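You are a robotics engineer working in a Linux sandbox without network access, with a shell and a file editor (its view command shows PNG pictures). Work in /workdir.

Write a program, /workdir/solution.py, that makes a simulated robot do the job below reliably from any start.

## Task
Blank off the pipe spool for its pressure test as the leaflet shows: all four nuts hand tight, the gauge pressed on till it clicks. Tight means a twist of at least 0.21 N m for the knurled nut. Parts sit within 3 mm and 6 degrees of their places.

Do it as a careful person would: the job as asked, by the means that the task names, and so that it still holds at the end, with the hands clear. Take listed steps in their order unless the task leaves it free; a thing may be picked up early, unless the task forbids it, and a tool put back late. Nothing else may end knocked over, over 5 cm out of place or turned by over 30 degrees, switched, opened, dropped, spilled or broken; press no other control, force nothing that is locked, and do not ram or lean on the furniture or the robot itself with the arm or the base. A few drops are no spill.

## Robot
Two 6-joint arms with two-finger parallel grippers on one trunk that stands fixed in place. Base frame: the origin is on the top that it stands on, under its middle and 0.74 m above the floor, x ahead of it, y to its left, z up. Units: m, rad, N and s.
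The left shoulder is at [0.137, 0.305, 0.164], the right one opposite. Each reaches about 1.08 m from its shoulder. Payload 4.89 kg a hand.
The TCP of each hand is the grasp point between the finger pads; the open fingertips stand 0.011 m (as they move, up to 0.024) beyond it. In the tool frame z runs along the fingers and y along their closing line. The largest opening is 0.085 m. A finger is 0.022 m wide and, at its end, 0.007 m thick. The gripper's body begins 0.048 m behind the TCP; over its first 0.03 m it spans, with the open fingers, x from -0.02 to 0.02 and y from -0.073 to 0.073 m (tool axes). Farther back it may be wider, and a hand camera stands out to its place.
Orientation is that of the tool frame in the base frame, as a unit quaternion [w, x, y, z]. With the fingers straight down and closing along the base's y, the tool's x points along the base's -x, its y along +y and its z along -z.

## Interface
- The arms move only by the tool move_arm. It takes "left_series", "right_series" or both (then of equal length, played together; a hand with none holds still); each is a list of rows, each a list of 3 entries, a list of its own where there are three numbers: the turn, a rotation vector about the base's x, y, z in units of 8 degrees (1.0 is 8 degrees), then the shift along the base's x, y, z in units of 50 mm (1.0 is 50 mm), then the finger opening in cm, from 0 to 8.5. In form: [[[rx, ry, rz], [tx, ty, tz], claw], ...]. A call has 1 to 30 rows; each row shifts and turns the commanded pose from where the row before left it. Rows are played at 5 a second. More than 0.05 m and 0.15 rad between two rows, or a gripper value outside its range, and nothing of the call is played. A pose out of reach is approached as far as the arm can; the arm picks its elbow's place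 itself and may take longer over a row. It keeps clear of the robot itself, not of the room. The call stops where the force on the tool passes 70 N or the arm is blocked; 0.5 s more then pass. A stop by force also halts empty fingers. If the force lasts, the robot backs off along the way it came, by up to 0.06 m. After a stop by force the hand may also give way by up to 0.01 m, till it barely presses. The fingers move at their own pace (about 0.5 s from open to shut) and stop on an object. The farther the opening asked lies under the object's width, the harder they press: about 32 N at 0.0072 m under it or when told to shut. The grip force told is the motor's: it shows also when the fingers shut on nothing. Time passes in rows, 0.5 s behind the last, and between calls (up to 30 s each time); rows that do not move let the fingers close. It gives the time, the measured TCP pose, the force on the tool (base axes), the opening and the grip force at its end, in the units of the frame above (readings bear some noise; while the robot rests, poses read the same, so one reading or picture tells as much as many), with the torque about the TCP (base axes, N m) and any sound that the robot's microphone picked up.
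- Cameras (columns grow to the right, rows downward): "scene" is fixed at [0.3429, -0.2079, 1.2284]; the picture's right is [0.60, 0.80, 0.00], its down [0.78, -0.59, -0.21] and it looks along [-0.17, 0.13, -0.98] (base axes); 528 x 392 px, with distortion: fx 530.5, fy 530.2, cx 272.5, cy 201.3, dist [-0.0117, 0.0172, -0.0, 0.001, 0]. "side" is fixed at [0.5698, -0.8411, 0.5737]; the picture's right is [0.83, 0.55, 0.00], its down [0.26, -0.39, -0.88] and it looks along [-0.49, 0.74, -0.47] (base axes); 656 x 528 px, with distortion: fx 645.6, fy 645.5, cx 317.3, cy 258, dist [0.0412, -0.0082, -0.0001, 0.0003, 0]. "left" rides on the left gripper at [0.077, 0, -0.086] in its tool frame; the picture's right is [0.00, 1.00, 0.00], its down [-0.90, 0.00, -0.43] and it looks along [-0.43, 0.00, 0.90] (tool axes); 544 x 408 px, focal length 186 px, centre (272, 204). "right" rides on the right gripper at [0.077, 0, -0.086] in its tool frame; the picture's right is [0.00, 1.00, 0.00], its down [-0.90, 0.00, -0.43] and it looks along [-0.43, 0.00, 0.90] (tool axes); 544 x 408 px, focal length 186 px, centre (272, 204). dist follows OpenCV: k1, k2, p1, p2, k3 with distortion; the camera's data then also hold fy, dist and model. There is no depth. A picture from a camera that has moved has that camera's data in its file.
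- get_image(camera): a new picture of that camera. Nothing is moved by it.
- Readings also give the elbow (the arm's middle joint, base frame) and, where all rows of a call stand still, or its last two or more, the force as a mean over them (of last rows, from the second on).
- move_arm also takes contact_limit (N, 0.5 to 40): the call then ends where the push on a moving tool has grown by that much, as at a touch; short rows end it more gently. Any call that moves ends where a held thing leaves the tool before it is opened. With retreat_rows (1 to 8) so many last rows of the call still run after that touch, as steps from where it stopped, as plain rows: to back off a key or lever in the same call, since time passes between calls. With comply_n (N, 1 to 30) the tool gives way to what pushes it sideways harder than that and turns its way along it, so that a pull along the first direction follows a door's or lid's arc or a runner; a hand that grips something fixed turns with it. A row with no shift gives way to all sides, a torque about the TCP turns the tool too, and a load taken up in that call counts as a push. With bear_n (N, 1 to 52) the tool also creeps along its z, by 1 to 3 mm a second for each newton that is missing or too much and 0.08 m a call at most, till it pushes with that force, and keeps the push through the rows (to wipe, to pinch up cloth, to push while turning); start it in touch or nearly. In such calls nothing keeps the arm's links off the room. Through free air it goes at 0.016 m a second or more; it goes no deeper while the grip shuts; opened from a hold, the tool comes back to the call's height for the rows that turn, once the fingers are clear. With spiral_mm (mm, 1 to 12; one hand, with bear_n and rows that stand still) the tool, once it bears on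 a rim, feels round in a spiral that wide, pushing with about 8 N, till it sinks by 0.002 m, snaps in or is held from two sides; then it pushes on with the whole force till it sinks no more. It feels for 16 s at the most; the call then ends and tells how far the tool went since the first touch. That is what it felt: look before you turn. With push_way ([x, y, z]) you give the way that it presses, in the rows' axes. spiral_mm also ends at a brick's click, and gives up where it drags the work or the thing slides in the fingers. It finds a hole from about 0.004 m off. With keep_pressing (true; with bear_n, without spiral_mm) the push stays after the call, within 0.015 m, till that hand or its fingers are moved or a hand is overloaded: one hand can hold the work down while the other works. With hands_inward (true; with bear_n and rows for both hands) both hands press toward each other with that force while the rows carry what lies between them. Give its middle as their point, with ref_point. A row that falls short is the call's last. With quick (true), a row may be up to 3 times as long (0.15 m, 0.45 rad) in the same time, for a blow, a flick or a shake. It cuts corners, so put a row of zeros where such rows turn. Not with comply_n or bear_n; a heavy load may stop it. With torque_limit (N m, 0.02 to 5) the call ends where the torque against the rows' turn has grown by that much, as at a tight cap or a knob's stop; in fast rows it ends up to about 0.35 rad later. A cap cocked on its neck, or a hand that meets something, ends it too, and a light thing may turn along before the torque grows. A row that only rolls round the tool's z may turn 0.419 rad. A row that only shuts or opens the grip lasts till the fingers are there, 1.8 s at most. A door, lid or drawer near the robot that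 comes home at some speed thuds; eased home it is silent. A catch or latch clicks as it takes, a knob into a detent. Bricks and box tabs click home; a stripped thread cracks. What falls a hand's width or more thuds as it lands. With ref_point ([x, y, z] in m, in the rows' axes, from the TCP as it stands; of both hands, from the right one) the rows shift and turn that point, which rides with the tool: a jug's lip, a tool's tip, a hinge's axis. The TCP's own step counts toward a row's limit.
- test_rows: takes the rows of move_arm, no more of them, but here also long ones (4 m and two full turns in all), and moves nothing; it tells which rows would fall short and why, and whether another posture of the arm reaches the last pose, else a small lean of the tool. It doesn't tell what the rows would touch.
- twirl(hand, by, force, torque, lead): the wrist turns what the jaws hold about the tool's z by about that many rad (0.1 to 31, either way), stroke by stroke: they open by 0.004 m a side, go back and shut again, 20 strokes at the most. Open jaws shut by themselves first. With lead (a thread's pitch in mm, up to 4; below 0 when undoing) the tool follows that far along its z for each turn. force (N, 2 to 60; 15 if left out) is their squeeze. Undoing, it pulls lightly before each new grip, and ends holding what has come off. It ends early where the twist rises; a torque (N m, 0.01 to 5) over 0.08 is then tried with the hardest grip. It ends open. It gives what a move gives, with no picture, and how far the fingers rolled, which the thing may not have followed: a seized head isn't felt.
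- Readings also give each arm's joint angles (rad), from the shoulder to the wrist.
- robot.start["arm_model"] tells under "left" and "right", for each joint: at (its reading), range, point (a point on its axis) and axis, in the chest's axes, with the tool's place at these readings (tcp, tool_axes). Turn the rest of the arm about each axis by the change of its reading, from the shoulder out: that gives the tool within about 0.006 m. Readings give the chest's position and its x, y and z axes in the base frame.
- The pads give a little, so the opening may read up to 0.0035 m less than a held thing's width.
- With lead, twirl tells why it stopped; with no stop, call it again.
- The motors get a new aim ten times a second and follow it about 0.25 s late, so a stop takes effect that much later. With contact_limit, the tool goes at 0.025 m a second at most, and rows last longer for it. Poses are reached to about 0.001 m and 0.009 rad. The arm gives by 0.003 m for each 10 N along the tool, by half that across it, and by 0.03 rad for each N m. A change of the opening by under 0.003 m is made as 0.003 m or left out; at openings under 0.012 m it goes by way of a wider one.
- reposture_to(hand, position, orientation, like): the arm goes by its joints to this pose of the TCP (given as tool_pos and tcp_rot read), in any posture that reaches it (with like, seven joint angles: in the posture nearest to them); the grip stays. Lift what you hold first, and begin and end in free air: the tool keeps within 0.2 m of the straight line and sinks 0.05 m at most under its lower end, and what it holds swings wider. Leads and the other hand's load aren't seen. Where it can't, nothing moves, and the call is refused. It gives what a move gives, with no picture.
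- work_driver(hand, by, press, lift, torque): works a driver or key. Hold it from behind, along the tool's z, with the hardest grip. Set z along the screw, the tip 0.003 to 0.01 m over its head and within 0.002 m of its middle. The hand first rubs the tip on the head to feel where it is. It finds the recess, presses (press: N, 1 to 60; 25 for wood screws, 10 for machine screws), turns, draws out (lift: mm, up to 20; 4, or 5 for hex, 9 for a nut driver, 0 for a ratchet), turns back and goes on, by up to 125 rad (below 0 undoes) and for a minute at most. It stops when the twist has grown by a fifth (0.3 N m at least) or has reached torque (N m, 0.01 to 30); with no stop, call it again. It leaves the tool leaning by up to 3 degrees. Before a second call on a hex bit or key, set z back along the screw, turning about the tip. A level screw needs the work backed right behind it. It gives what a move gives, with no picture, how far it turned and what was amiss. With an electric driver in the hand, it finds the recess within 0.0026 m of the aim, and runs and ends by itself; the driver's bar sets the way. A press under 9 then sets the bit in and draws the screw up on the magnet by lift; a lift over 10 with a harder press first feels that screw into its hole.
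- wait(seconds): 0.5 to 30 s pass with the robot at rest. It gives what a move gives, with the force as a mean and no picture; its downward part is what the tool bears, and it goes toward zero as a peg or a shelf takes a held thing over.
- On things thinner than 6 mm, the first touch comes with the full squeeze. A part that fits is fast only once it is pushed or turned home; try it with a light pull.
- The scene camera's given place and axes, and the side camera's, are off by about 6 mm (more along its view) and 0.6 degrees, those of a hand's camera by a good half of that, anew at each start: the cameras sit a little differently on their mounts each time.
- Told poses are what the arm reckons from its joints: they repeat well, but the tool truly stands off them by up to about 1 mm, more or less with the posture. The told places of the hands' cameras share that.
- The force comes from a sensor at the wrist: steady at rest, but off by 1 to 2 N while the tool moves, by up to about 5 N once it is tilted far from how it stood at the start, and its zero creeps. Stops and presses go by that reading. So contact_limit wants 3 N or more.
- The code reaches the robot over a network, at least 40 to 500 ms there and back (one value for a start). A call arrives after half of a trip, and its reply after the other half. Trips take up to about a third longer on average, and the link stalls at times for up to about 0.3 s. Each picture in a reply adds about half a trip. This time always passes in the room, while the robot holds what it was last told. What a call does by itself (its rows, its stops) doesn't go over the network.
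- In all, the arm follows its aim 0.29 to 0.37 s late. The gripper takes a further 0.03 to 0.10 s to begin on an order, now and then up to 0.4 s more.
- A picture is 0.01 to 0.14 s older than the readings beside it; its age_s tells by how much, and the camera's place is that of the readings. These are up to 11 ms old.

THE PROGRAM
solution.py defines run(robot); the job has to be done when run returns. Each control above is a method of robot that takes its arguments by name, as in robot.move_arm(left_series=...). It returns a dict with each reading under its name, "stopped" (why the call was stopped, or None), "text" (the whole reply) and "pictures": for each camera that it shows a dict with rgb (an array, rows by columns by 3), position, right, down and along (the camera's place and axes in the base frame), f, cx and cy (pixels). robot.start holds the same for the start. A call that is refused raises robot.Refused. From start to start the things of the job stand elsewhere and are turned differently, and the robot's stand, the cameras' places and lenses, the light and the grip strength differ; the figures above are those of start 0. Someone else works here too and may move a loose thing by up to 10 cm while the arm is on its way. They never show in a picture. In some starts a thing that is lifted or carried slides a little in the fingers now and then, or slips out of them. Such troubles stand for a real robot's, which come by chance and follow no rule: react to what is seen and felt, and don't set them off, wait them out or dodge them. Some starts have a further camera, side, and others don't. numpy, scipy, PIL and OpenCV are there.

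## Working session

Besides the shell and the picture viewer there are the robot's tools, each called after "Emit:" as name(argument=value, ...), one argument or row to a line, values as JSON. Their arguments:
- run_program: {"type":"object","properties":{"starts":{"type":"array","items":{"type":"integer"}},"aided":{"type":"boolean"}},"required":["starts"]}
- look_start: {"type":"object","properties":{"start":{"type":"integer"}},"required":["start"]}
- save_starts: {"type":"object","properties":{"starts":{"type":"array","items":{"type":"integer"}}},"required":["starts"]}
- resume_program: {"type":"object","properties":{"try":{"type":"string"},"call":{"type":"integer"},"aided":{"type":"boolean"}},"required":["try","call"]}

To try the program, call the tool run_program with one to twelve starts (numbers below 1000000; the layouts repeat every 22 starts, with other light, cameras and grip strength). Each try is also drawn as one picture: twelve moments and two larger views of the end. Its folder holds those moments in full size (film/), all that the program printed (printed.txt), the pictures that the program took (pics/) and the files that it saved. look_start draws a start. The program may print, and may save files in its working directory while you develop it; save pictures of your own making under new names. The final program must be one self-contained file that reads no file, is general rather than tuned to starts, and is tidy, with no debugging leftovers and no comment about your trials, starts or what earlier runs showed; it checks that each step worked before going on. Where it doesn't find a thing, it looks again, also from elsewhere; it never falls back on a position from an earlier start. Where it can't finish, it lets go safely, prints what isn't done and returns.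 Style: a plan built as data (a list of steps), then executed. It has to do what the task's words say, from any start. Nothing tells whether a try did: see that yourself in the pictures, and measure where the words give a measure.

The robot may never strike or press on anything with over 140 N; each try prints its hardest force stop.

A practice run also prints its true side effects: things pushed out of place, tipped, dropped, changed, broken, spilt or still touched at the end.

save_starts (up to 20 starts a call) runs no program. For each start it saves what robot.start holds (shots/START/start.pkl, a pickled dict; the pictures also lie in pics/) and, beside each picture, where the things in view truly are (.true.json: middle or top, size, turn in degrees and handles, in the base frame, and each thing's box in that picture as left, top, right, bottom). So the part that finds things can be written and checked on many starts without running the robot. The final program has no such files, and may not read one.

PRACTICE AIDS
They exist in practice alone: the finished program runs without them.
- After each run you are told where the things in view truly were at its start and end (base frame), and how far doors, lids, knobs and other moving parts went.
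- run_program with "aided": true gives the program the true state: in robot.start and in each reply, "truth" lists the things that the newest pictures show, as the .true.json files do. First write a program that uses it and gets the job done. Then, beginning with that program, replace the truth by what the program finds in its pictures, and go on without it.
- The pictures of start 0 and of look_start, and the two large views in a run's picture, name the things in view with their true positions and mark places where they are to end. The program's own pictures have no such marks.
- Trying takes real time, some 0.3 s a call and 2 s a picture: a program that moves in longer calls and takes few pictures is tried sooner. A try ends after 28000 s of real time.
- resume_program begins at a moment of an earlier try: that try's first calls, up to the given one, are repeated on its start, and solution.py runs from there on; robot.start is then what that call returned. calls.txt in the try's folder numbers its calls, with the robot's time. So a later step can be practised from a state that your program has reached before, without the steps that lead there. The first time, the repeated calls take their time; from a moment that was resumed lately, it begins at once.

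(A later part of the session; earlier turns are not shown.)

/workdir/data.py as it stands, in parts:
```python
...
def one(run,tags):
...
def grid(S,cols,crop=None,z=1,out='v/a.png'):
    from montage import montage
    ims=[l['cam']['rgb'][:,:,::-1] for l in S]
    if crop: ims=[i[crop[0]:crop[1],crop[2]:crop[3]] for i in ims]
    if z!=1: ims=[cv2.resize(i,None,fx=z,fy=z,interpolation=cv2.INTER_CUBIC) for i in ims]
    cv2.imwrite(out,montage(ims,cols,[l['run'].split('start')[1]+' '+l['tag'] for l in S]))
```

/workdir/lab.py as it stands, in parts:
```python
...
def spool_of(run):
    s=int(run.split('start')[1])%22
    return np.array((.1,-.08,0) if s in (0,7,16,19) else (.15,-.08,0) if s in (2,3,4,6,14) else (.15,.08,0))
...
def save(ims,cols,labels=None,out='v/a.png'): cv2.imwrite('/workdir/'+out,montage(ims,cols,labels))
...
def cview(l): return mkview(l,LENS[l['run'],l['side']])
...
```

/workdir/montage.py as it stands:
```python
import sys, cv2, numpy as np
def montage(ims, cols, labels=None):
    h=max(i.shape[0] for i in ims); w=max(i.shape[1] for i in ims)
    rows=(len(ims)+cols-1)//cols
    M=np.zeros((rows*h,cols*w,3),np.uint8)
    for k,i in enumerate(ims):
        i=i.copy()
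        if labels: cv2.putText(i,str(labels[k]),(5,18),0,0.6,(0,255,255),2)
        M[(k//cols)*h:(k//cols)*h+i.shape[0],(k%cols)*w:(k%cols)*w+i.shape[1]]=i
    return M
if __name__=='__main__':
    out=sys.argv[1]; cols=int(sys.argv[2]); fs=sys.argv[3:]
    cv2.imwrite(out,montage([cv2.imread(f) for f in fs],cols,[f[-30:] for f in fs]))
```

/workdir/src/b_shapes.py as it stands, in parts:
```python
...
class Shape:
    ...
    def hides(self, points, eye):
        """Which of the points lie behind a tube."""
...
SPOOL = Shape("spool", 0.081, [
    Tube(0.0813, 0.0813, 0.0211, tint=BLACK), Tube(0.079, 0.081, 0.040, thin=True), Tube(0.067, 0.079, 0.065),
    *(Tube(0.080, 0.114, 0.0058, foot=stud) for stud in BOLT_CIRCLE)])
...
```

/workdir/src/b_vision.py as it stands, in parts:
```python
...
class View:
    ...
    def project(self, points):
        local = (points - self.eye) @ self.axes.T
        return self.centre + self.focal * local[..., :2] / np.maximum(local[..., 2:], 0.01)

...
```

```bash
cd /workdir && cat src/x_aided.py; cat lab.py; cat data.py; cat cal.py
```

```text
import pickle, time
LOG=[]
class A:
    def __init__(s,robot):
        s.r=robot; s.arms={h:Arm(robot,h) for h in ('left','right')}; s.T=robot.start['truth']; s.known={}; s.lines=[]; s.t0=time.time()
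        s.upd()
    def upd(s):
        for t in s.T:
            L=s.known.setdefault(t['name'],[])
            c=np.array(t['centre'])
            L[:]=[u for u in L if np.linalg.norm(np.array(u['centre'])-c)>0.02 and ('nut' in t['name'] or 'washer' in t['name'])]+[t]
    def look(s,tag):
        a=s.a; r=s.r.get_image(camera=a.side); p=r['pictures'][a.side]; s.T=r['truth']
        LOG.append(dict(tag=tag,side=a.side,cam={k:v for k,v in p.items() if k!='rgb'},sum=int(p['rgb'].astype(int).sum()),pos=a.pose.pos,rot=a.pose.rot,gap=a.gap,truth=s.T,force=a.force))
        pickle.dump(LOG,open('log.pkl','wb'))
    def th(s,n): return [t for t in s.T if n in t['name']]
    def near(s,n,p):
        L=s.th(n)
        return min(L,key=lambda t:np.linalg.norm(np.array(t['centre'])-p)) if L else None
    def use(s,h):
        for k,a in s.arms.items():
            if k!=h: a.park()
        s.a=s.arms[h]; s.a.unpark(); s.say('use',h)
    def say(s,*x):
        l=' '.join(map(str,['%.0f'%(time.time()-s.t0),*[np.round(v,4) if isinstance(v,(float,np.ndarray)) else v for v in x]])); s.lines.append(l); open('say.txt','a').write(l+'\n')
    def posts(s,skip=None):
        P=[(*s.sp[:2],0.066,0.097,0),(*s.sp[:2],0.056,0.135,0),(*s.sp[:2],0.1,0.012,0)] if skip is not False else []
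        for t in s.T:
            c=np.array(t['centre'])
            if (skip is not None and skip is not False and apart(c,skip)<0.012) or c[2]>0.075: continue
            n=t['name']
            if 'gauge' in n: P+=[(c[0],c[1]+d,0.018,0.111,0) for d in (-.016,0,.016)]
            elif 'nut' in n: P.append((*c[:2],0.015,0.032,0))
            elif 'washer' in n: P.append((*c[:2],0.015,0.024,0))
            elif 'cover' in n: P+=[(*c[:2],0.065,0.012,0),(*c[:2],0.012,0.046,0)]
        return P
    def calib(s,tag):
        a=s.a; lo,hi=a.yaws(s.sp,0.15)
        ys=np.linspace(lo,hi,5)
        if abs(a.aim.yaw-lo)>abs(a.aim.yaw-hi): ys=ys[::-1]
        for k,y in enumerate(ys):
            C=[Pose(at_height(s.sp,z)-heading(y)*b,y) for z in ((0.17,0.2,0.24) if k%2==0 else (0.23,0.26)) for b in (0.01,-0.01,-0.03)]
            C.sort(key=lambda p:-min(room([p],0.085,s.posts()),GOOD_ROOM)); P=next(p for p in C if a.route(p,0.17))
            a.travel(P,0.17,claw=0.085); s.say('cal',y,room([P],0.085,s.posts()),a.pose.pos-P.pos); s.look(tag+str(k))
    def fetch(s,n,c,z,op,cl,H,tag,yawsf=None,off=0.0):
        a=s.a
        for attempt in range(3):
            lo,hi=a.yaws(c,0.1)
            def mk(t):
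                c=np.array(t['centre']); ys=np.arange(lo,hi,0.13) if yawsf is None else [y+k*TAU for y in yawsf(t) for k in (-2,-1,0,1,2) if lo<y+k*TAU<hi]
                C=[Pose(at_height(c,z(t))+sg*off*heading(y+np.pi/2),y) for y in ys for sg in ((1,-1) if off else (1,))]
                C.sort(key=lambda p:-(min(room([p,p.shifted(UP*.04),p.shifted(UP*.08)],op,s.posts(c)),GOOD_ROOM)-0.001*abs(p.yaw-a.aim.yaw)))
                for P in C[:12]:
                    if a.route(P,0.17,(),op): return P
                    s.say('no reach',P.pos,P.yaw)
                raise Trouble('no reach')
            t=s.near(n,c); P=mk(t); c=np.array(t['centre'])
            Q=next(q for q in [Pose(at_height(c+0.05*heading(P.yaw+d),0.19),P.yaw) for d in sorted((1.57,-1.57,2.3,-2.3),key=lambda d:apart(c+0.05*heading(P.yaw+d),(LANE_X,0)))]+[P.at(0.19)] if a.route(q,0.17))
            a.travel(Q,0.17,claw=op); s.look(tag+'_app')
            hz=max(P.pos[2]+0.06,0.0 if 'gauge' not in n else 0.15)
            a.travel(P.at(hz),0.17); s.look(tag+'_hov')
            t=s.near(n,c)
            if t is None or apart(t['centre'],c)>0.003:
                s.say('MOVED',tag,c,t and t['centre']); a.move(a.aim.at(0.22)); s.look(tag+'_re'); c=np.array(s.near(n,c)['centre']); continue
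            a.move(P.shifted(UP*0.03))
            hit=a.feel(-UP*0.03,6)
            a.grip(cl); s.say('grip',tag,c,t['tilt'],'yaw',P.yaw,'room',room([P],op,s.posts(c)),'hit',hit,'gap',a.gap,a.force,a.pose.pos-P.pos)
            s.look(tag+'_grip'); s.rel(n,tag); s.say('heard',[l for l in a.text.split('\n') if 'heard' in l])
            try: a.move(a.aim.at(H),stride=0.03)
            except Trouble as e: s.say('LIFT',str(e),a.text[:150],a.text[-300:])
            s.look(tag+'_lift'); r=s.rel(n,tag)
            if r is not None and np.linalg.norm(r)<0.06: return t
            s.say('LOST',tag,[(t['centre'],t['tilt']) for t in s.th(n)]); a.move(a.aim.at(0.22),claw=op); s.look(tag+'_re'); c=np.array(s.near(n,c)['centre'])
        raise Trouble('fetch')
    def rel(s,n,tag):
        a=s.a; t=s.near(n,a.pose.pos)
        if t is None: s.say('unseen',tag); return None
        r=a.pose.rot.T@(np.array(t['centre'])-a.pose.pos); s.say('  rel',tag,np.round(r*1000,1),t['tilt'],t['yaw'],a.gap); return r
    def place(s,n,goal,H,zabove,zend,lim,rel_claw,tag,yaws=None,half=0.0):
        a=s.a; lo,hi=a.yaws(goal,0.1)
        r=s.rel(n,tag)
        if r is None: return False
        ys=np.arange(lo,hi,0.13) if yaws is None else [y+k*TAU for y in yaws for k in (-2,-1,0,1,2) if lo<y+k*TAU<hi]
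        def mk(y,r):
            R=Pose(goal,y).rot; return Pose(at_height(goal-R@r,zend),y)
        C=sorted((mk(y,r) for y in ys),key=lambda p:-(min(room([p,p.shifted(UP*.04)],rel_claw),GOOD_ROOM)-0.001*abs(p.yaw-a.aim.yaw)))
        for P in C:
            if a.route(P,H,(),rel_claw): break
            s.say('no reach',P.pos,P.yaw)
        try: a.travel(P.at(H),H,stride=0.03)
        except Trouble as e: s.say('CARRY',str(e),a.text[:150],a.text[-300:])
        s.look(tag+'_pre'); r2=s.rel(n,tag)
        if r2 is None or np.linalg.norm(r2)>0.06:
            s.say('LOST2',tag,[(t['centre'],t['tilt']) for t in s.th(n)]); a.move(a.aim.at(0.25),claw=0.085); s.look(tag+'_lost'); s.say([(t['centre'],t['tilt']) for t in s.th(n)]); return False
        P=mk(P.yaw,r2)
        a.move(P.at(zabove)); e0=a.pose.pos-P.at(zabove).pos; a.settle(P.at(zabove)); s.say('settle',np.round(e0*1000,1),np.round((a.pose.pos-P.at(zabove).pos)*1000,1),'lean',a.pose.lean)
        s.look(tag+'_near'); f0=a.force
        hit=a.feel(UP*(zend-0.004-zabove),lim)
        s.say('touch',tag,hit,a.pose.pos[2],'exp',zend,np.round((a.pose.pos-P.pos)*1000,1),a.force-f0,'room',room([P],rel_claw),[l for l in a.text.split('\n') if 'heard' in l])
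        for k in range(3):
            if a.pose.pos[2]<zend+0.006: break
            s.look(tag+'_stuck'); r2=s.rel(n,tag); a.move(a.aim.shifted(UP*0.004)); P=mk(P.yaw,r2); a.move(P.at(a.aim.pos[2]))
            a.feel(UP*(zend-0.004-a.aim.pos[2]),lim); s.say('touch2',a.pose.pos[2],np.round((a.pose.pos-P.pos)*1000,1))
        if 'gauge' in n and a.pose.pos[2]<0.2:
            for k in range(8):
                a.play([a.aim.shifted(-UP*0.002)]*2)
                h=[l for l in a.text.split('\n') if 'heard' in l]
                s.say('push',a.pose.pos[2],a.force-f0,h)
                if h or a.force[2]-f0[2]>35: break
            a.move(replace(a.aim,pos=at_height(a.aim.pos,a.pose.pos[2])))
        s.look(tag+'_down')
        a.grip(rel_claw); a.move(a.aim.at(H+0.01)); s.look(tag+'_done'); t=s.near(n,goal); s.say('placed',tag,t and (np.round((np.array(t['centre'])-goal)*1000,1),t['tilt'],t['yaw']))
        return True

def run(robot):
    s=A(robot)
    try: go(s)
    except Exception as e:
        import traceback; s.say(traceback.format_exc()); print('FAIL',repr(e)[:100])
    finally:
        for l in s.lines[-0:]:
            if any(w in l for w in ('MOVED','LOST','LIFT','CARRY','xx')): print(l[:160])
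def go(s):
    far=max(s.arms,key=lambda h:abs(s.arms[h].pose.pos[1])); near=[h for h in s.arms if h!=far][0]
    for h,a in s.arms.items(): a.move(a.aim.at(0.42))
    s.arms[near].park(); s.a=a=s.arms[far]; a.swing((0.0,0.0,1.0,0.0),(0.8,0,1.2,0.8))
    s.say('start',a.pose.pos)
    a.move(Pose(np.array([0.17,0,0.33]),0.0)); s.look('over0'); s.upd()
    B=far=='right'
    g=np.array(s.known['pressure gauge'][0]['centre'])
    s.sp=at_height(g+(np.array([-0.049,0.23,0]) if B else np.array([0.049,-0.23,0])),0)
    s.sp=min((np.array(p) for p in ((.15,.08,0),(.15,-.08,0),(.1,-.08,0))),key=lambda p:apart(p,s.sp))
    s.calib('cal')
    sg=1 if B else -1
    a.travel(Pose(np.array([0.17,sg*0.16,0.26]),0.0),0.2); s.look('side0')
    t=s.th('gasket')[0]
    for _ in range(2):
        s.fetch('gasket',np.array(t['centre']),lambda t:t['centre'][2]+0.020,0.034,0.015,0.17,'gasket',lambda t:[k*np.pi/2+d for k in range(4) for d in (0,-.2,.2)],0.0335)
        yaws=[k*np.pi/2 for k in range(4)]
        if s.place('gasket',s.sp+UP*0.083,0.17,0.142,0.1048,4,0.030,'gasket',yaws): break
        t=s.th('gasket')[0]
    a.travel(Pose(np.array([0.17,sg*0.16,0.26]),a.aim.yaw),0.2,claw=0.05); s.look('side1')
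    for _ in range(2):
        t=s.th('cover')[0]
        t=s.fetch('cover',np.array(t['centre']),lambda t:0.038,0.05,0.0,0.17,'cover',lambda t:[np.radians(t['yaw'])+k*np.pi/2 for k in range(4)])
        if s.place('cover',s.sp+UP*0.107,0.17,0.158,0.1223,8,0.045,'cover',yaws): break
    s.use(near); a=s.a
    a.move(Pose(np.array([0.17,0,0.33]),0.0)); s.look('over1')
    s.calib('calb')
    studs=[s.sp+0.035355*np.array([*k,0]) for k in ((1,1),(-1,-1),(1,-1),(-1,1))]
    def survey(tag):
        a.travel(Pose(np.array([0.17,-sg*0.17,0.24]),a.aim.yaw),0.2,claw=0.085); s.look(tag)
    for y in (-0.09,-0.17,-0.25):
        a.travel(Pose(np.array([0.16,sg*y,0.22]),0.0),0.2,claw=0.085); s.look('board')
    for n in ('washer','nut'):
        for k,st in enumerate(studs):
            for _ in range(2):
                survey('%s%d_sur'%(n,k))
                L=[t for t in s.th(n) if t['centre'][2]<0.06]; t=min(L,key=lambda t:apart(t['centre'],s.sp))
                if n=='washer':
                    t=s.fetch(n,np.array(t['centre']),lambda t:max(t['centre'][2]+0.0195,0.0335),0.042,0.022,0.17,n+str(k),(lambda t:[0,np.pi,-.2,.2]) if t['centre'][2]<0.019 else None)
                    if s.place(n,st+UP*0.099,0.17,0.146,0.1197,4,0.038,n+str(k)): break
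                else:
                    s.fetch(n,np.array(t['centre']),lambda t:0.040,0.042,0.022,0.17,n+str(k))
                    if s.place(n,st+UP*0.123,0.17,0.152,0.144,4,0.038,n+str(k)): break
    survey('gauge_sur'); t=s.th('gauge')[0]
    t=s.fetch('gauge',np.array(t['centre']),lambda t:0.085,0.085,0.0,0.225,'gauge',lambda t:[np.radians(t['yaw'])-np.pi/2,np.radians(t['yaw'])+np.pi/2])
    s.say(t)
    s.place('gauge',s.sp+UP*0.166,0.225,0.212,0.1928,9,0.085,'gauge',[a.aim.yaw])
    a.move(a.aim.at(0.3)); s.look('end')
import sys; sys.path.insert(0,'/workdir')
exec(''.join(open('/workdir/src/'+f).read() for f in ('a_head.py','b_shapes.py','b_vision.py','c_arm.py')))
from data import *
from montage import montage
import pickle, time
DROPS=['018_start%d'%s for s in (22,23,24,25,27,29,31,33,35,36,40,42)]
def mkview(l,lens=np.zeros(6)):
    b=hand_balls(l['gap']); b[:,:3]=l['pos']+b[:,:3]@l['rot'].T
    v=View(l['cam'],lens,b); v.l=l; return v
def spool_of(run):
    s=int(run.split('start')[1])%22
    return np.array((.1,-.08,0) if s in (0,7,16,19) else (.15,-.08,0) if s in (2,3,4,6,14) else (.15,.08,0))
def draw(v,things,z=4,half=None,others=(),col=(0,255,0)):
    im=cv2.resize(v.l['cam']['rgb'][:,:,::-1],None,fx=z,fy=z,interpolation=cv2.INTER_CUBIC)
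    for t in things:
        p,n=v.outline(t); (px,),(ok,)=v.locate(t.world(p))
        for u,o in zip(px,ok): cv2.circle(im,tuple(int(round(((a+.5)*z-.5)*4)) for a in u),4,col if o else (255,0,0),-1,cv2.LINE_AA,2)
    if half:
        c=v.project(things[0].middle); im=cv2.getRectSubPix(im,(2*half*z,2*half*z),tuple(float(round((a+.5)*z)) +.5 for a in c))
    return im
def save(ims,cols,labels=None,out='v/a.png'): cv2.imwrite('/workdir/'+out,montage(ims,cols,labels))
def free(*s): return np.diag(s)[np.array(s)>0]
np.set_printoptions(precision=2,suppress=True,linewidth=200)
import os
LENS=pickle.load(open('/workdir/lens.pkl','rb')) if os.path.exists('/workdir/lens.pkl') else {}
def cview(l): return mkview(l,LENS[l['run'],l['side']])
CEN={'gasket':.0015,'cover':.023,'washer':.0025,'nut':.012,'gauge':.051}
SH={'gasket':GASKET,'cover':COVER,'washer':WASHER,'nut':NUT,'gauge':GAUGE}
def true_things(l,name):
    return [t for t in l['truth'] if name in t['name']]
def from_truth(t,name):
    y=np.radians(t['yaw'])-(np.pi/2 if name=='gauge' else 0)
    return Thing(SH[name],np.array(t['centre'])-UP*CEN[name],spin(UP*y))
def rimstats(samples):
    from collections import defaultdict
    D=defaultdict(list)
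    for v,t in samples:
        m=v.match(t,2.0); P,PX,N,W=m; r=((PX-v.project(t.world(P)))*N).sum(1)
        px=v.project(t.world(P))
        for i,tb in enumerate(t.shape.tubes):
            q=(P-tb.foot)@tb.axes.T; rad=np.hypot(q[:,0],q[:,1]); rd=(q*[1,1,0]/(rad[:,None]+1e-9))@tb.axes
            jr=((v.project(t.world(P+1e-3*rd))-px)*N).sum(1); jz=((v.project(t.world(P+1e-3*tb.axes[2]))-px)*N).sum(1)
            for R in {tb.outer,tb.inner}-{0}:
                on=abs(rad-R)<1e-6
                for nm,sel in (('z=%.4f'%tb.low,abs(q[:,2]-tb.low)<1e-6),('z=%.4f'%tb.high,abs(q[:,2]-tb.high)<1e-6),('limb %.4f'%tb.low,(q[:,2]>tb.low+1e-6)&(q[:,2]<tb.high-1e-6))):
                    k=on&sel
                    if k.any(): D['R=%.4f %s'%(R,nm)].append(np.c_[jr[k],jz[k],r[k],W[k]])
    for k,a in sorted(D.items()):
        a=np.concatenate(a); w=a[:,3]; x=np.zeros(2)
        for _ in range(8):
            ww=w/(1+((a[:,2]-a[:,:2]@x)/.4)**2); x=np.linalg.solve((a[:,:2].T*ww)@a[:,:2]+1e-3*ww.sum()*np.eye(2)+1e-9*np.eye(2),(a[:,:2].T*ww)@a[:,2])
        print('  %-26s n/view %5.1f  w %.2f  dR %+.2f dz %+.2f  mad %.2f px'%(k,len(a)/len(samples),w.mean(),*x,np.median(abs(a[:,2]-a[:,:2]@x)[w>0.05])))
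OFF=pickle.load(open('/workdir/off.pkl','rb')) if os.path.exists('/workdir/off.pkl') else {}
import pickle, glob, cv2, numpy as np
def load(run):
    L=pickle.load(open(f'/workdir/runs/{run}/log.pkl','rb'))
    fs=sorted(f for f in glob.glob(f'/workdir/runs/{run}/pics/*.png') if not f.split('/')[-1].startswith('000_'))
    fs.sort(key=lambda f:int(f.split('/')[-1].split('_')[0]))
    for l,f in zip(L,fs):
        l['file']=f; l['cam']['rgb']=cv2.imread(f)[:,:,::-1].copy()
        assert int(l['cam']['rgb'].astype(int).sum())==l['sum'],(f,l['tag'])
    return L
def show(L,tags,out='v/a.png',cols=4,crop=None,z=1):
    from montage import montage
    S=[l for l in L if any(t in l['tag'] for t in tags)]
    ims=[l['cam']['rgb'][:,:,::-1] for l in S]
    if crop: ims=[i[crop[0]:crop[1],crop[2]:crop[3]] for i in ims]
    if z!=1: ims=[cv2.resize(i,None,fx=z,fy=z,interpolation=cv2.INTER_CUBIC) for i in ims]
    cv2.imwrite(out,montage(ims,cols,[l['tag'] for l in S]))
def callof(run,tag):
    L=pickle.load(open(f'/workdir/runs/{run}/log.pkl','rb'))
    C=[int(l.split()[0]) for l in open(f'/workdir/runs/{run}/calls.txt') if 'get_image' in l]
    return [c for l,c in zip(L,C) if l['tag']==tag]
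RUNS=['014_start0']+['016_start%d'%s for s in (1,3,10,14,17)]+['017_start%d'%s for s in (2,4,5,6,7,8,9,11,12,15,16,19)]
def one(run,tags):
    L=pickle.load(open(f'/workdir/runs/{run}/log.pkl','rb'))
    fs=[f for f in glob.glob(f'/workdir/runs/{run}/pics/*.png') if not f.split('/')[-1].startswith('000_')]
    fs.sort(key=lambda f:int(f.split('/')[-1].split('_')[0]))
    out=[]
    for l,f in zip(L,fs):
        if tags(l['tag']) if callable(tags) else l['tag'] in tags:
            l['cam']['rgb']=cv2.imread(f)[:,:,::-1].copy(); l['run']=run
            assert int(l['cam']['rgb'].astype(int).sum())==l['sum'],(f,l['tag'])
            out.append(l)
    return out
def grid(S,cols,crop=None,z=1,out='v/a.png'):
    from montage import montage
    ims=[l['cam']['rgb'][:,:,::-1] for l in S]
    if crop: ims=[i[crop[0]:crop[1],crop[2]:crop[3]] for i in ims]
    if z!=1: ims=[cv2.resize(i,None,fx=z,fy=z,interpolation=cv2.INTER_CUBIC) for i in ims]
    cv2.imwrite(out,montage(ims,cols,[l['run'].split('start')[1]+' '+l['tag'] for l in S]))
from lab import *
COVERED=Shape("spool",0.096,[Tube(0.084,0.096,0.065,tint=RED),Tube(0.096,0.1135,0.012),Tube(0.1135,0.130,0.0057),Tube(.13,.13,.0024),*(Tube(0.096,0.114,0.0058,foot=s) for s in BOLT_CIRCLE)])
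STUDS=Shape("spool",0.096,[*(Tube(0.096,0.115,0.005,foot=s) for s in BOLT_CIRCLE)])
LENS={};OFF={}
for run in RUNS+DROPS:
  for tag in ('cal','calb'):
    L=one(run,lambda t:t[:-1]==tag or t==('over0' if tag=='cal' else 'over1'))
    if len(L)<3: continue
    V=[mkview(l) for l in L]
    sh=COVERED if tag=='calb' and run in RUNS else SPOOL
    lens,t=calibrate(Thing(sh,spool_of(run)+[.003,-.002,0]),V)
    LENS[run,L[0]['side']]=lens
    OFF[run,L[0]['side']]=t
    per=np.array([fit(t,[v],free(.003,.003,0,0,0,0)).pos-t.pos for v in V])
    print(run,tag,L[0]['side'][0],lens*1000,'|',(t.pos-spool_of(run))[:2]*1000,'%.2f'%np.degrees(t.yaw),'per',np.abs(per).max(1)*1000,np.array([rate(t,[v])[0] for v in V]).min().round(2))
pickle.dump(LENS,open('lens.pkl','wb'))
pickle.dump({k:(t.pos,t.rot) for k,t in OFF.items()},open('off.pkl','wb'))

S=[]
for run in RUNS[::2]:
  if run!='017_start5':
    V=[cview(l) for l in one(run,lambda t:t[:-1]=='calb')]
    t=fit(Thing(COVERED,spool_of(run)),V,free(.003,.003,0,0,0,.02)); S+=[(v,t) for v in V]
rimstats(S)
for tag in ('cal','calb'):
  for side in ('left','right'):
    X=np.array([v for (r,sd),v in LENS.items() if sd==side and r in RUNS and (tag=='cal')==((spool_of(r)[1]>0)==(sd=='right'))]); print(tag,side,len(X),X.mean(0)*1000,X.std(0)*1000)
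```

```bash
cd /workdir && cat src/x_drop.py; cat t_survey.py; cat t_hand.py; cat montage.py; ls runs | tail -40; ls start0/pics
```

```text
def go(s):
    rng=np.random.default_rng(int(abs(s.arms['left'].pose.pos.sum())*1e5))
    far=max(s.arms,key=lambda h:abs(s.arms[h].pose.pos[1])); near=[h for h in s.arms if h!=far][0]
    for h,a in s.arms.items(): a.move(a.aim.at(0.42))
    s.arms[near].park(); s.a=a=s.arms[far]; a.swing((0.0,0.0,1.0,0.0),(0.8,0,1.2,0.8))
    a.move(Pose(np.array([0.17,0,0.33]),0.0)); s.look('over0'); s.upd()
    B=far=='right'; sg=1 if B else -1
    g=np.array(s.known['pressure gauge'][0]['centre'])
    s.sp=at_height(g+(np.array([-0.049,0.23,0]) if B else np.array([0.049,-0.23,0])),0)
    s.sp=min((np.array(p) for p in ((.15,.08,0),(.15,-.08,0),(.1,-.08,0))),key=lambda p:apart(p,s.sp))
    s.calib('cal')
    def drop(n,t,z,op,cl,tag,yf=None,off=0.0):
        a=s.a; c=np.array(t['centre']); lo,hi=a.yaws(c,0.1)
        ys=np.arange(lo,hi,0.13) if yf is None else [y+k*TAU for y in yf for k in (-2,-1,0,1,2) if lo<y+k*TAU<hi]
        C=[Pose(at_height(c,z)+q*off*heading(y+np.pi/2),y) for y in ys for q in ((1,-1) if off else (1,))]
        C.sort(key=lambda p:-(min(room([p,p.shifted(UP*.04),p.shifted(UP*.08)],op,s.posts(c)),GOOD_ROOM)-0.001*abs(p.yaw-a.aim.yaw)))
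        P=next(p for p in C if a.route(p,0.2,(),op))
        a.travel(P.shifted(UP*(0.06 if 'gauge' in n else 0.03)),0.2,claw=op); a.feel(P.pos-a.aim.pos,6); a.grip(cl)
        a.move(a.aim.shifted(UP*0.03))
        lean=P.rot[:,1]*rng.uniform(-.25,.25)
        G=Pose(P.pos+UP*rng.uniform(0.05,0.1)+np.array([0,-np.sign(c[1])*0.02,0]),P.yaw,lean)
        a.move(G); a.play([G.shifted(UP*0.02),G.shifted(UP*0.04)],[op,op]); a.play([a.aim]*4)
        old=[u['centre'] for u in s.th(n) if u is not t]
        a.travel(Pose(np.array([0.17,np.sign(c[1])*0.17,0.26]),P.yaw if rng.random()<0.5 else 0.0),0.24,claw=0.085); s.look(tag+'_sur')
        new=[u for u in s.th(n) if all(apart(u['centre'],o)>0.003 for o in old)]
        if not new: s.say('gone',tag); return
        u=new[0]; e=np.array(u['centre']); s.say('dropped',tag,c,'->',e,'tilt',u['tilt'],u['yaw'],'moved',round(apart(c,e),3))
        lo,hi=a.yaws(e,0.2)
        for k,zz in enumerate((0.19,0.12 if 'gauge' not in n else 0.17)):
            C=[Pose(at_height(e+(0.05*heading(y+1.57) if k==0 else 0),zz),y) for y in np.arange(lo,hi,0.3)]
            C.sort(key=lambda p:-(min(room([p],0.06,s.posts()),GOOD_ROOM)-0.001*abs(p.yaw-a.aim.yaw)))
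            Q=next((p for p in C[:6] if a.route(p,0.19)),None)
            if Q: a.travel(Q,0.19,claw=0.06); s.look(tag+('_app','_hov')[k])
    def survey(y):
        s.a.travel(Pose(np.array([0.17,y,0.26]),s.a.aim.yaw),0.24,claw=0.085); s.look('sur')
    def safe(f,*x):
        try: f(*x)
        except (Trouble,StopIteration) as e: s.say('skip',repr(e))
    survey(sg*0.16); safe(drop,'gasket',s.th('gasket')[0],0.038,0.034,0.015,'gasket',[k*np.pi/2+d for k in range(4) for d in (0,-.2,.2)],0.0335)
    survey(sg*0.16); safe(drop,'cover',s.th('cover')[0],0.038,0.05,0.0,'cover')
    s.use(near); s.a.move(Pose(np.array([0.17,0,0.33]),0.0)); s.look('over1'); s.calib('calb')
    survey(-sg*0.17); W=[t['centre'] for t in s.th('washer') if t['centre'][2]>0.019]; N=[t['centre'] for t in s.th('nut')]
    for n,L in (('washer',W[:3]),('nut',N)):
        for k,c in enumerate(L):
            survey(-sg*0.17); t=s.near(n,c)
            if apart(t['centre'],c)<0.004: safe(drop,n,t,0.040,0.042,0.022,n+str(k))
    survey(-sg*0.17); t=s.th('gauge')[0]
    if t['tilt']<3: safe(drop,'gauge',t,0.085,0.085,0.0,'gauge',[np.radians(t['yaw'])+d for d in (-np.pi/2,np.pi/2)])
from lab import *
R={'washer':resting(WASHER,(.0025,.0105,.0205)),'nut':resting(NUT,(.025,)),'peg':resting(PEG,(.016,)),'gauge':resting(GAUGE,(.0785,),turns=(0,90,180,270))}
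SH['peg']=PEG
for run in RUNS[:]:
    L=one(run,['board']); 
    if len(L)<3: continue
    V=[cview(l) for l in L[:3:2]]; sg=np.sign(L[1]['pos'][1])
    low,high=np.array([-.05,min(0,sg*.4)]),np.array([.35,max(0,sg*.4)])
    out=run[4:]
    for name in ('gauge','washer','nut','peg'):
        t0=time.time(); F=search(R[name],V,low,high); dt=time.time()-t0
        if name=='gauge': V=[v.behind([F[0],Thing(SPOOL,spool_of(run))]) for v in V]
        T=[np.array(t['centre']) for t in true_things(L[1],name)]
        if name=='peg': T=[np.array([.073 if sg<0 else .177 if spool_of(run)[0]<.12 else .227,sg*y,0]) for y in (.087,.149,.211,.273)]; T=[p for p in T if all(apart(p,t['centre'])>.005 for t in true_things(L[1],'washer'))]
        good=[next((f.score for f in F if apart(f.middle,c)<.004),0) for c in T]
        bad=[f for f in F if all(apart(f.middle,c)>.004 for c in T) and not (name=='peg' and any(apart(f.middle,t['centre'])<.012 for t in L[1]['truth']))][:1]
        out+=' | %s %s bad %.2f'%(name,np.array(good),bad[0].score if bad else 0)
    print(out)
from lab import *
import re
from collections import defaultdict
D=defaultdict(list); ims=[];lab=[]
for run in RUNS:
    L=one(run,lambda t:t.split('_')[-1] in('hov','grip','lift','pre','near'))
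    for l in L:
        name=re.sub(r'\d','',l['tag'].split('_')[0]); ph=l['tag'].split('_')[1]
        TT=true_things(l,name)
        if ph=='hov': held=None; continue
        if not TT or (run=='017_start5' and name in('nut','gauge')): continue
        T=min(TT,key=lambda t:np.linalg.norm(t['centre']-l['pos']))
        off=OFF[run,l['side']][0]-spool_of(run)
        if ph=='grip':
            t=from_truth(T,name); t.pos=t.pos-(t.rot[:,0]*.001 if name=='gauge' else 0); held=(l['rot'].T@(t.pos+off-l['pos']),l['rot'].T@t.rot); T0=T
            if name!='gasket': held[0][1]=0
        if held is None or np.linalg.norm(T['centre']-l['pos'])>.06 or T0['tilt']>2: continue
        v=cview(l); t0=Thing(SH[name],l['pos']+l['rot']@held[0],l['rot']@held[1])
        f=in_fingers(t0,v,l['rot'])
        def err(t): return (t.pos+CEN[name]*t.axis+(t.rot[:,0]*.001 if name=='gauge' else 0)-T['centre']-off)@l['rot']*1000
        mv=-err(t0); a=f.alt; slid=abs(mv).max()>1.6 or T['tilt']>2
        if not slid: D[name,ph].append([*err(f),np.degrees(f.tilt),f.score,a.score/f.score])
        if slid or abs(err(f)[0])>1.4 or a.score/f.score>1.25:
            print(run[9:],l['tag'],'SLID' if slid else '    ','mv',mv.round(1),T['tilt'],'| firm',err(f).round(1),'%.0f %.2f'%(np.degrees(f.tilt),f.score),'| loose',err(a).round(1),'%.0f %.2f'%(np.degrees(a.tilt),a.score))
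            if not slid: ims.append(cv2.resize(draw(v,[f],4,{'washer':40,'nut':40}.get(name,100)),(280,280),interpolation=cv2.INTER_AREA)); lab.append(run[9:]+l['tag'])
for k,a in sorted(D.items()): a=np.array(a); print(k,len(a),'med',np.median(a,0),'sd',a.std(0)[:3],'minscore %.2f maxratio %.2f'%(a[:,4].min(),a[:,5].max()))
save(ims[:24],6,lab)
import sys, cv2, numpy as np
def montage(ims, cols, labels=None):
    h=max(i.shape[0] for i in ims); w=max(i.shape[1] for i in ims)
    rows=(len(ims)+cols-1)//cols
    M=np.zeros((rows*h,cols*w,3),np.uint8)
    for k,i in enumerate(ims):
        i=i.copy()
        if labels: cv2.putText(i,str(labels[k]),(5,18),0,0.6,(0,255,255),2)
        M[(k//cols)*h:(k//cols)*h+i.shape[0],(k%cols)*w:(k%cols)*w+i.shape[1]]=i
    return M
if __name__=='__main__':
    out=sys.argv[1]; cols=int(sys.argv[2]); fs=sys.argv[3:]
    cv2.imwrite(out,montage([cv2.imread(f) for f in fs],cols,[f[-30:] for f in fs]))
006_start13
007_start13
008_start13
009_start13
010_start13
011_start0
011_start1
012_start0
013_start0
014_start0
015_start0
016_start1
016_start10
016_start14
016_start17
016_start3
017_start11
017_start12
017_start15
017_start16
017_start19
017_start2
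017_start4
017_start5
017_start6
017_start7
017_start8
017_start9
018_start22
018_start23
018_start24
018_start25
018_start27
018_start29
018_start31
018_start33
018_start35
018_start36
018_start40
018_start42
000_left.json
000_left.png
000_right.json
000_right.png
000_scene.json
000_scene.png
000_side.json
000_side.png
```

View /workdir/start0/pics/000_scene.png

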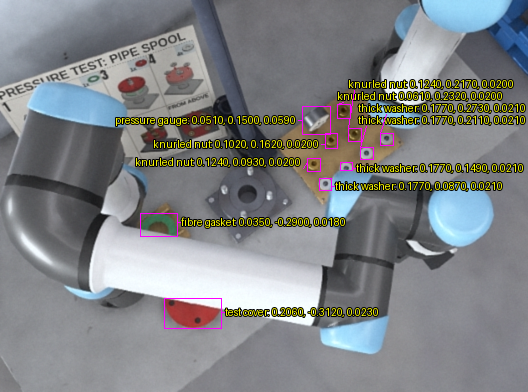

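View /workdir/start0/pics/000_side.png

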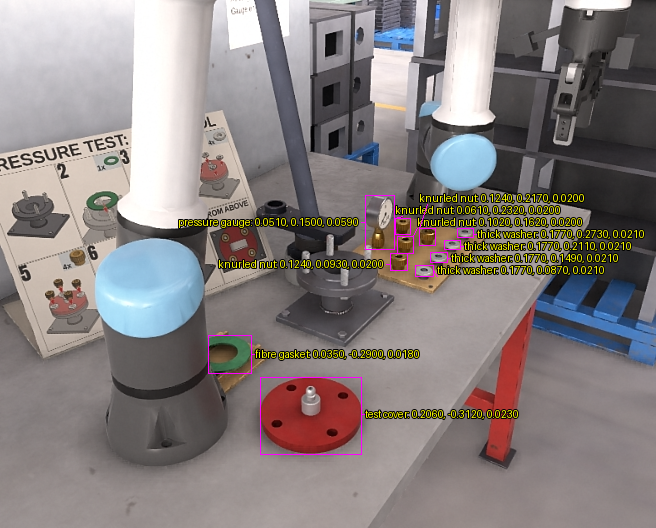

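```bash
cd /workdir && cat > e.py <<'E'
from lab import *
S=[]
for run in ('014_start0','016_start1'):
    S+=one(run,['over0','cal0','cal2','over1','calb0','calb3'])
grid(S,3,crop=(0,330,0,544))
for l in S: print(l['tag'],l['pos'],np.array(l['cam']['position']))
E
python e.py
```

```text
over0 [0.17 0.   0.33] [ 0.09 -0.    0.42]
cal0 [ 0.1  -0.09  0.17] [ 0.09 -0.17  0.26]
cal2 [ 0.1  -0.07  0.17] [0.07 0.   0.26]
over1 [0.17 0.   0.33] [0.1  0.   0.42]
calb0 [ 0.1  -0.07  0.17] [0.11 0.01 0.26]
calb3 [ 0.11 -0.09  0.23] [ 0.16 -0.14  0.32]
over0 [ 0.17 -0.    0.33] [0.09 0.   0.42]
cal0 [0.15 0.09 0.17] [0.15 0.17 0.26]
cal2 [0.15 0.07 0.17] [0.11 0.   0.26]
over1 [ 0.17 -0.    0.33] [0.09 0.   0.42]
calb0 [0.15 0.07 0.17] [ 0.17 -0.01  0.26]
calb3 [0.16 0.09 0.23] [0.21 0.15 0.32]
```

View /workdir/v/a.png

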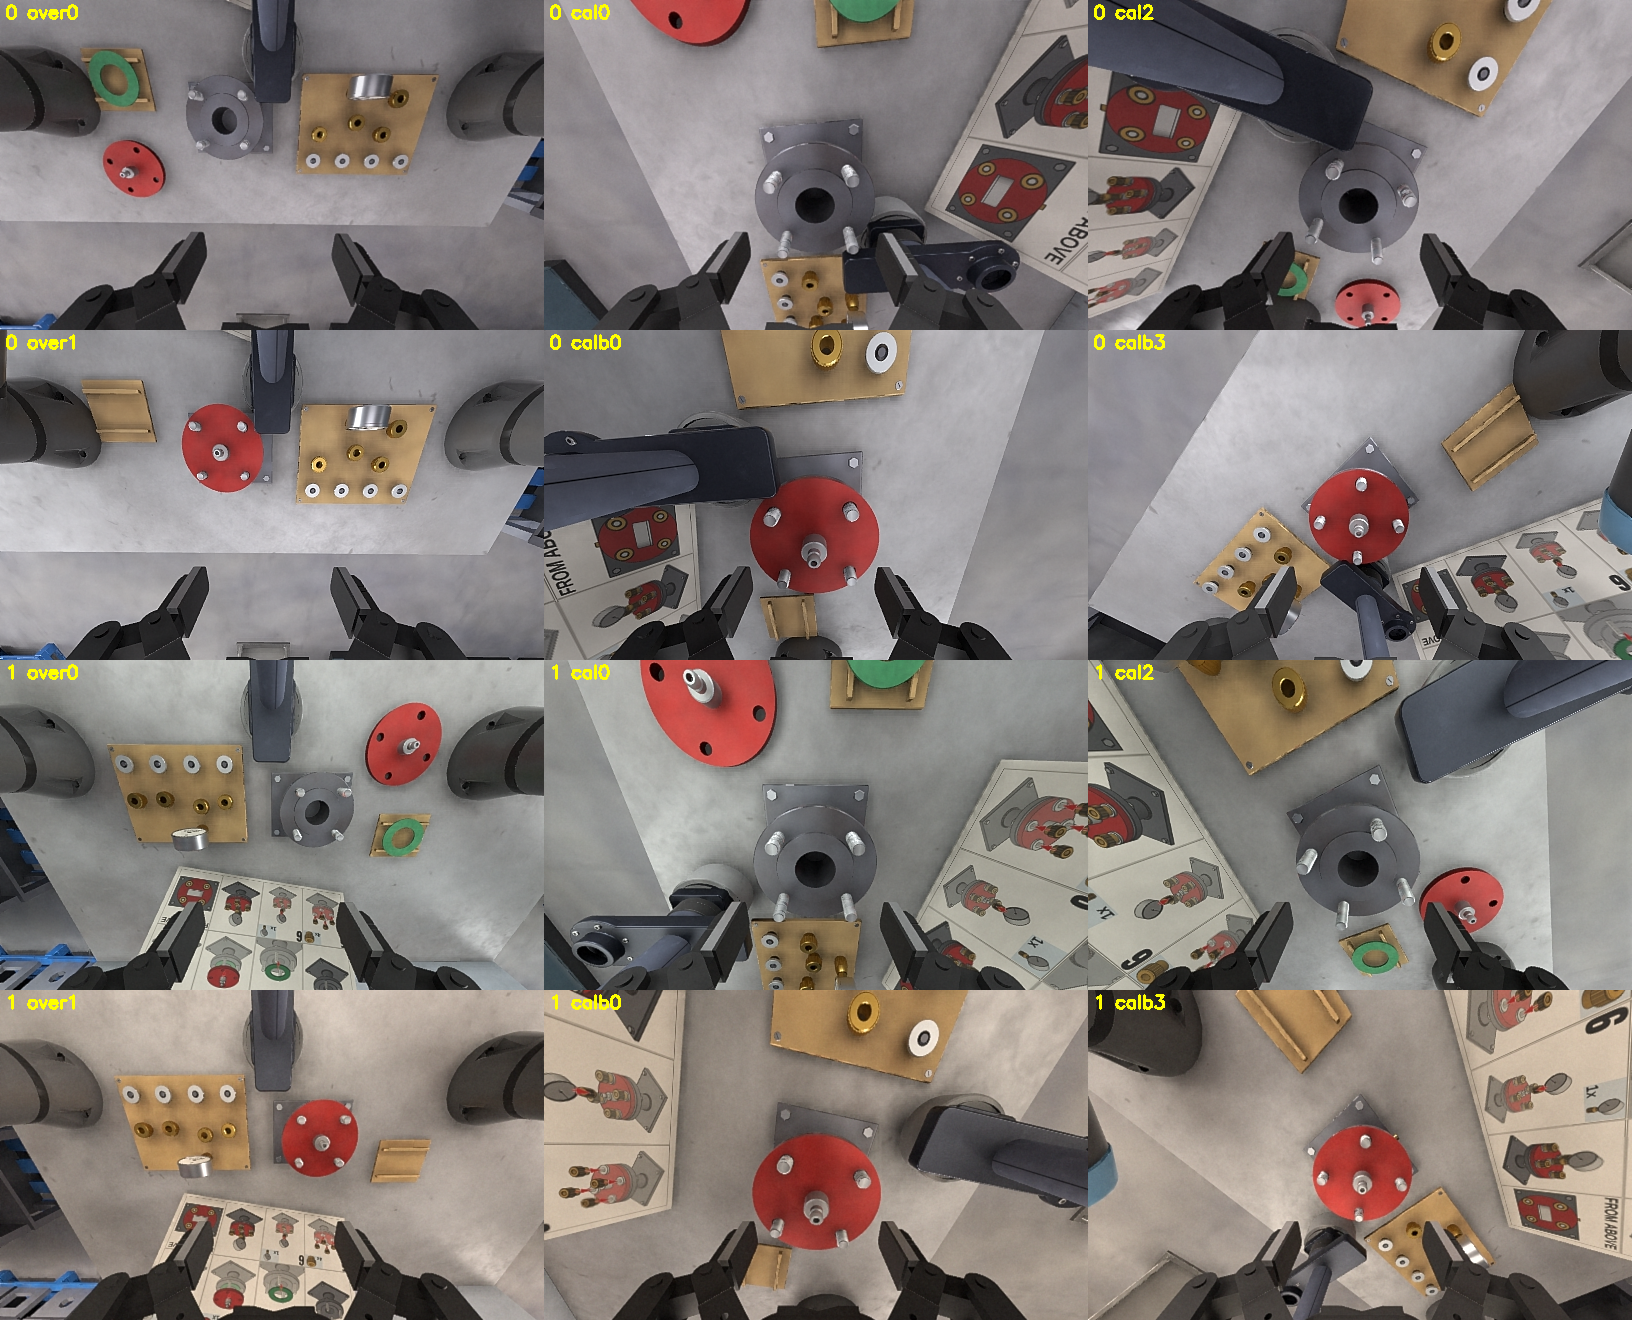

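```bash
cd /workdir && cat > e.py <<'E'
from lab import *
ims=[];lab=[]
for run in ('014_start0','016_start1','016_start3'):
    sp=spool_of(run); sg=1 if sp[1]>0 else -1
    L=one(run,lambda t:t[:3]=='cal' or t in('board','side0','side1') or t.endswith('_sur'))
    tip=sp+np.array([sg*0.065,0,0.045])
    seen=set()
    for l in L:
        v=cview(l)
        if SPOOL.hides((tip-sp)[None],v.eye-sp)[0]: continue
        key=tuple(np.round(v.eye/0.03))
        if key in seen: continue
        seen.add(key)
        c=v.project(tip)
        im=cv2.resize(cv2.getRectSubPix(l['cam']['rgb'][:,:,::-1].copy(),(50,50),tuple(map(float,c))),None,fx=5,fy=5,interpolation=cv2.INTER_CUBIC)
        ims.append(im); lab.append(run[9:]+l['tag']); print(lab[-1],(v.eye-sp).round(2))
save(ims[:24],6,lab)
E
python e.py
```

```text
0cal1 [-0.09 -0.01  0.32]
0calb1 [-0.09  0.03  0.32]
0board [-0.02  0.25  0.31]
0board [-0.02  0.33  0.31]
1cal3 [ 0.07 -0.06  0.31]
1cal4 [0.07 0.06 0.25]
1calb4 [ 0.08 -0.04  0.26]
1washer1_sur [ 0.09 -0.28  0.33]
1nut0_sur [ 0.08 -0.2   0.33]
3cal1 [-0.09 -0.02  0.32]
3side0 [-0.06 -0.08  0.35]
3calb1 [-0.08  0.04  0.32]
3board [-0.07  0.17  0.31]
3board [-0.07  0.25  0.31]
3board [-0.07  0.33  0.31]
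3washer0_sur [-0.06  0.25  0.33]
```

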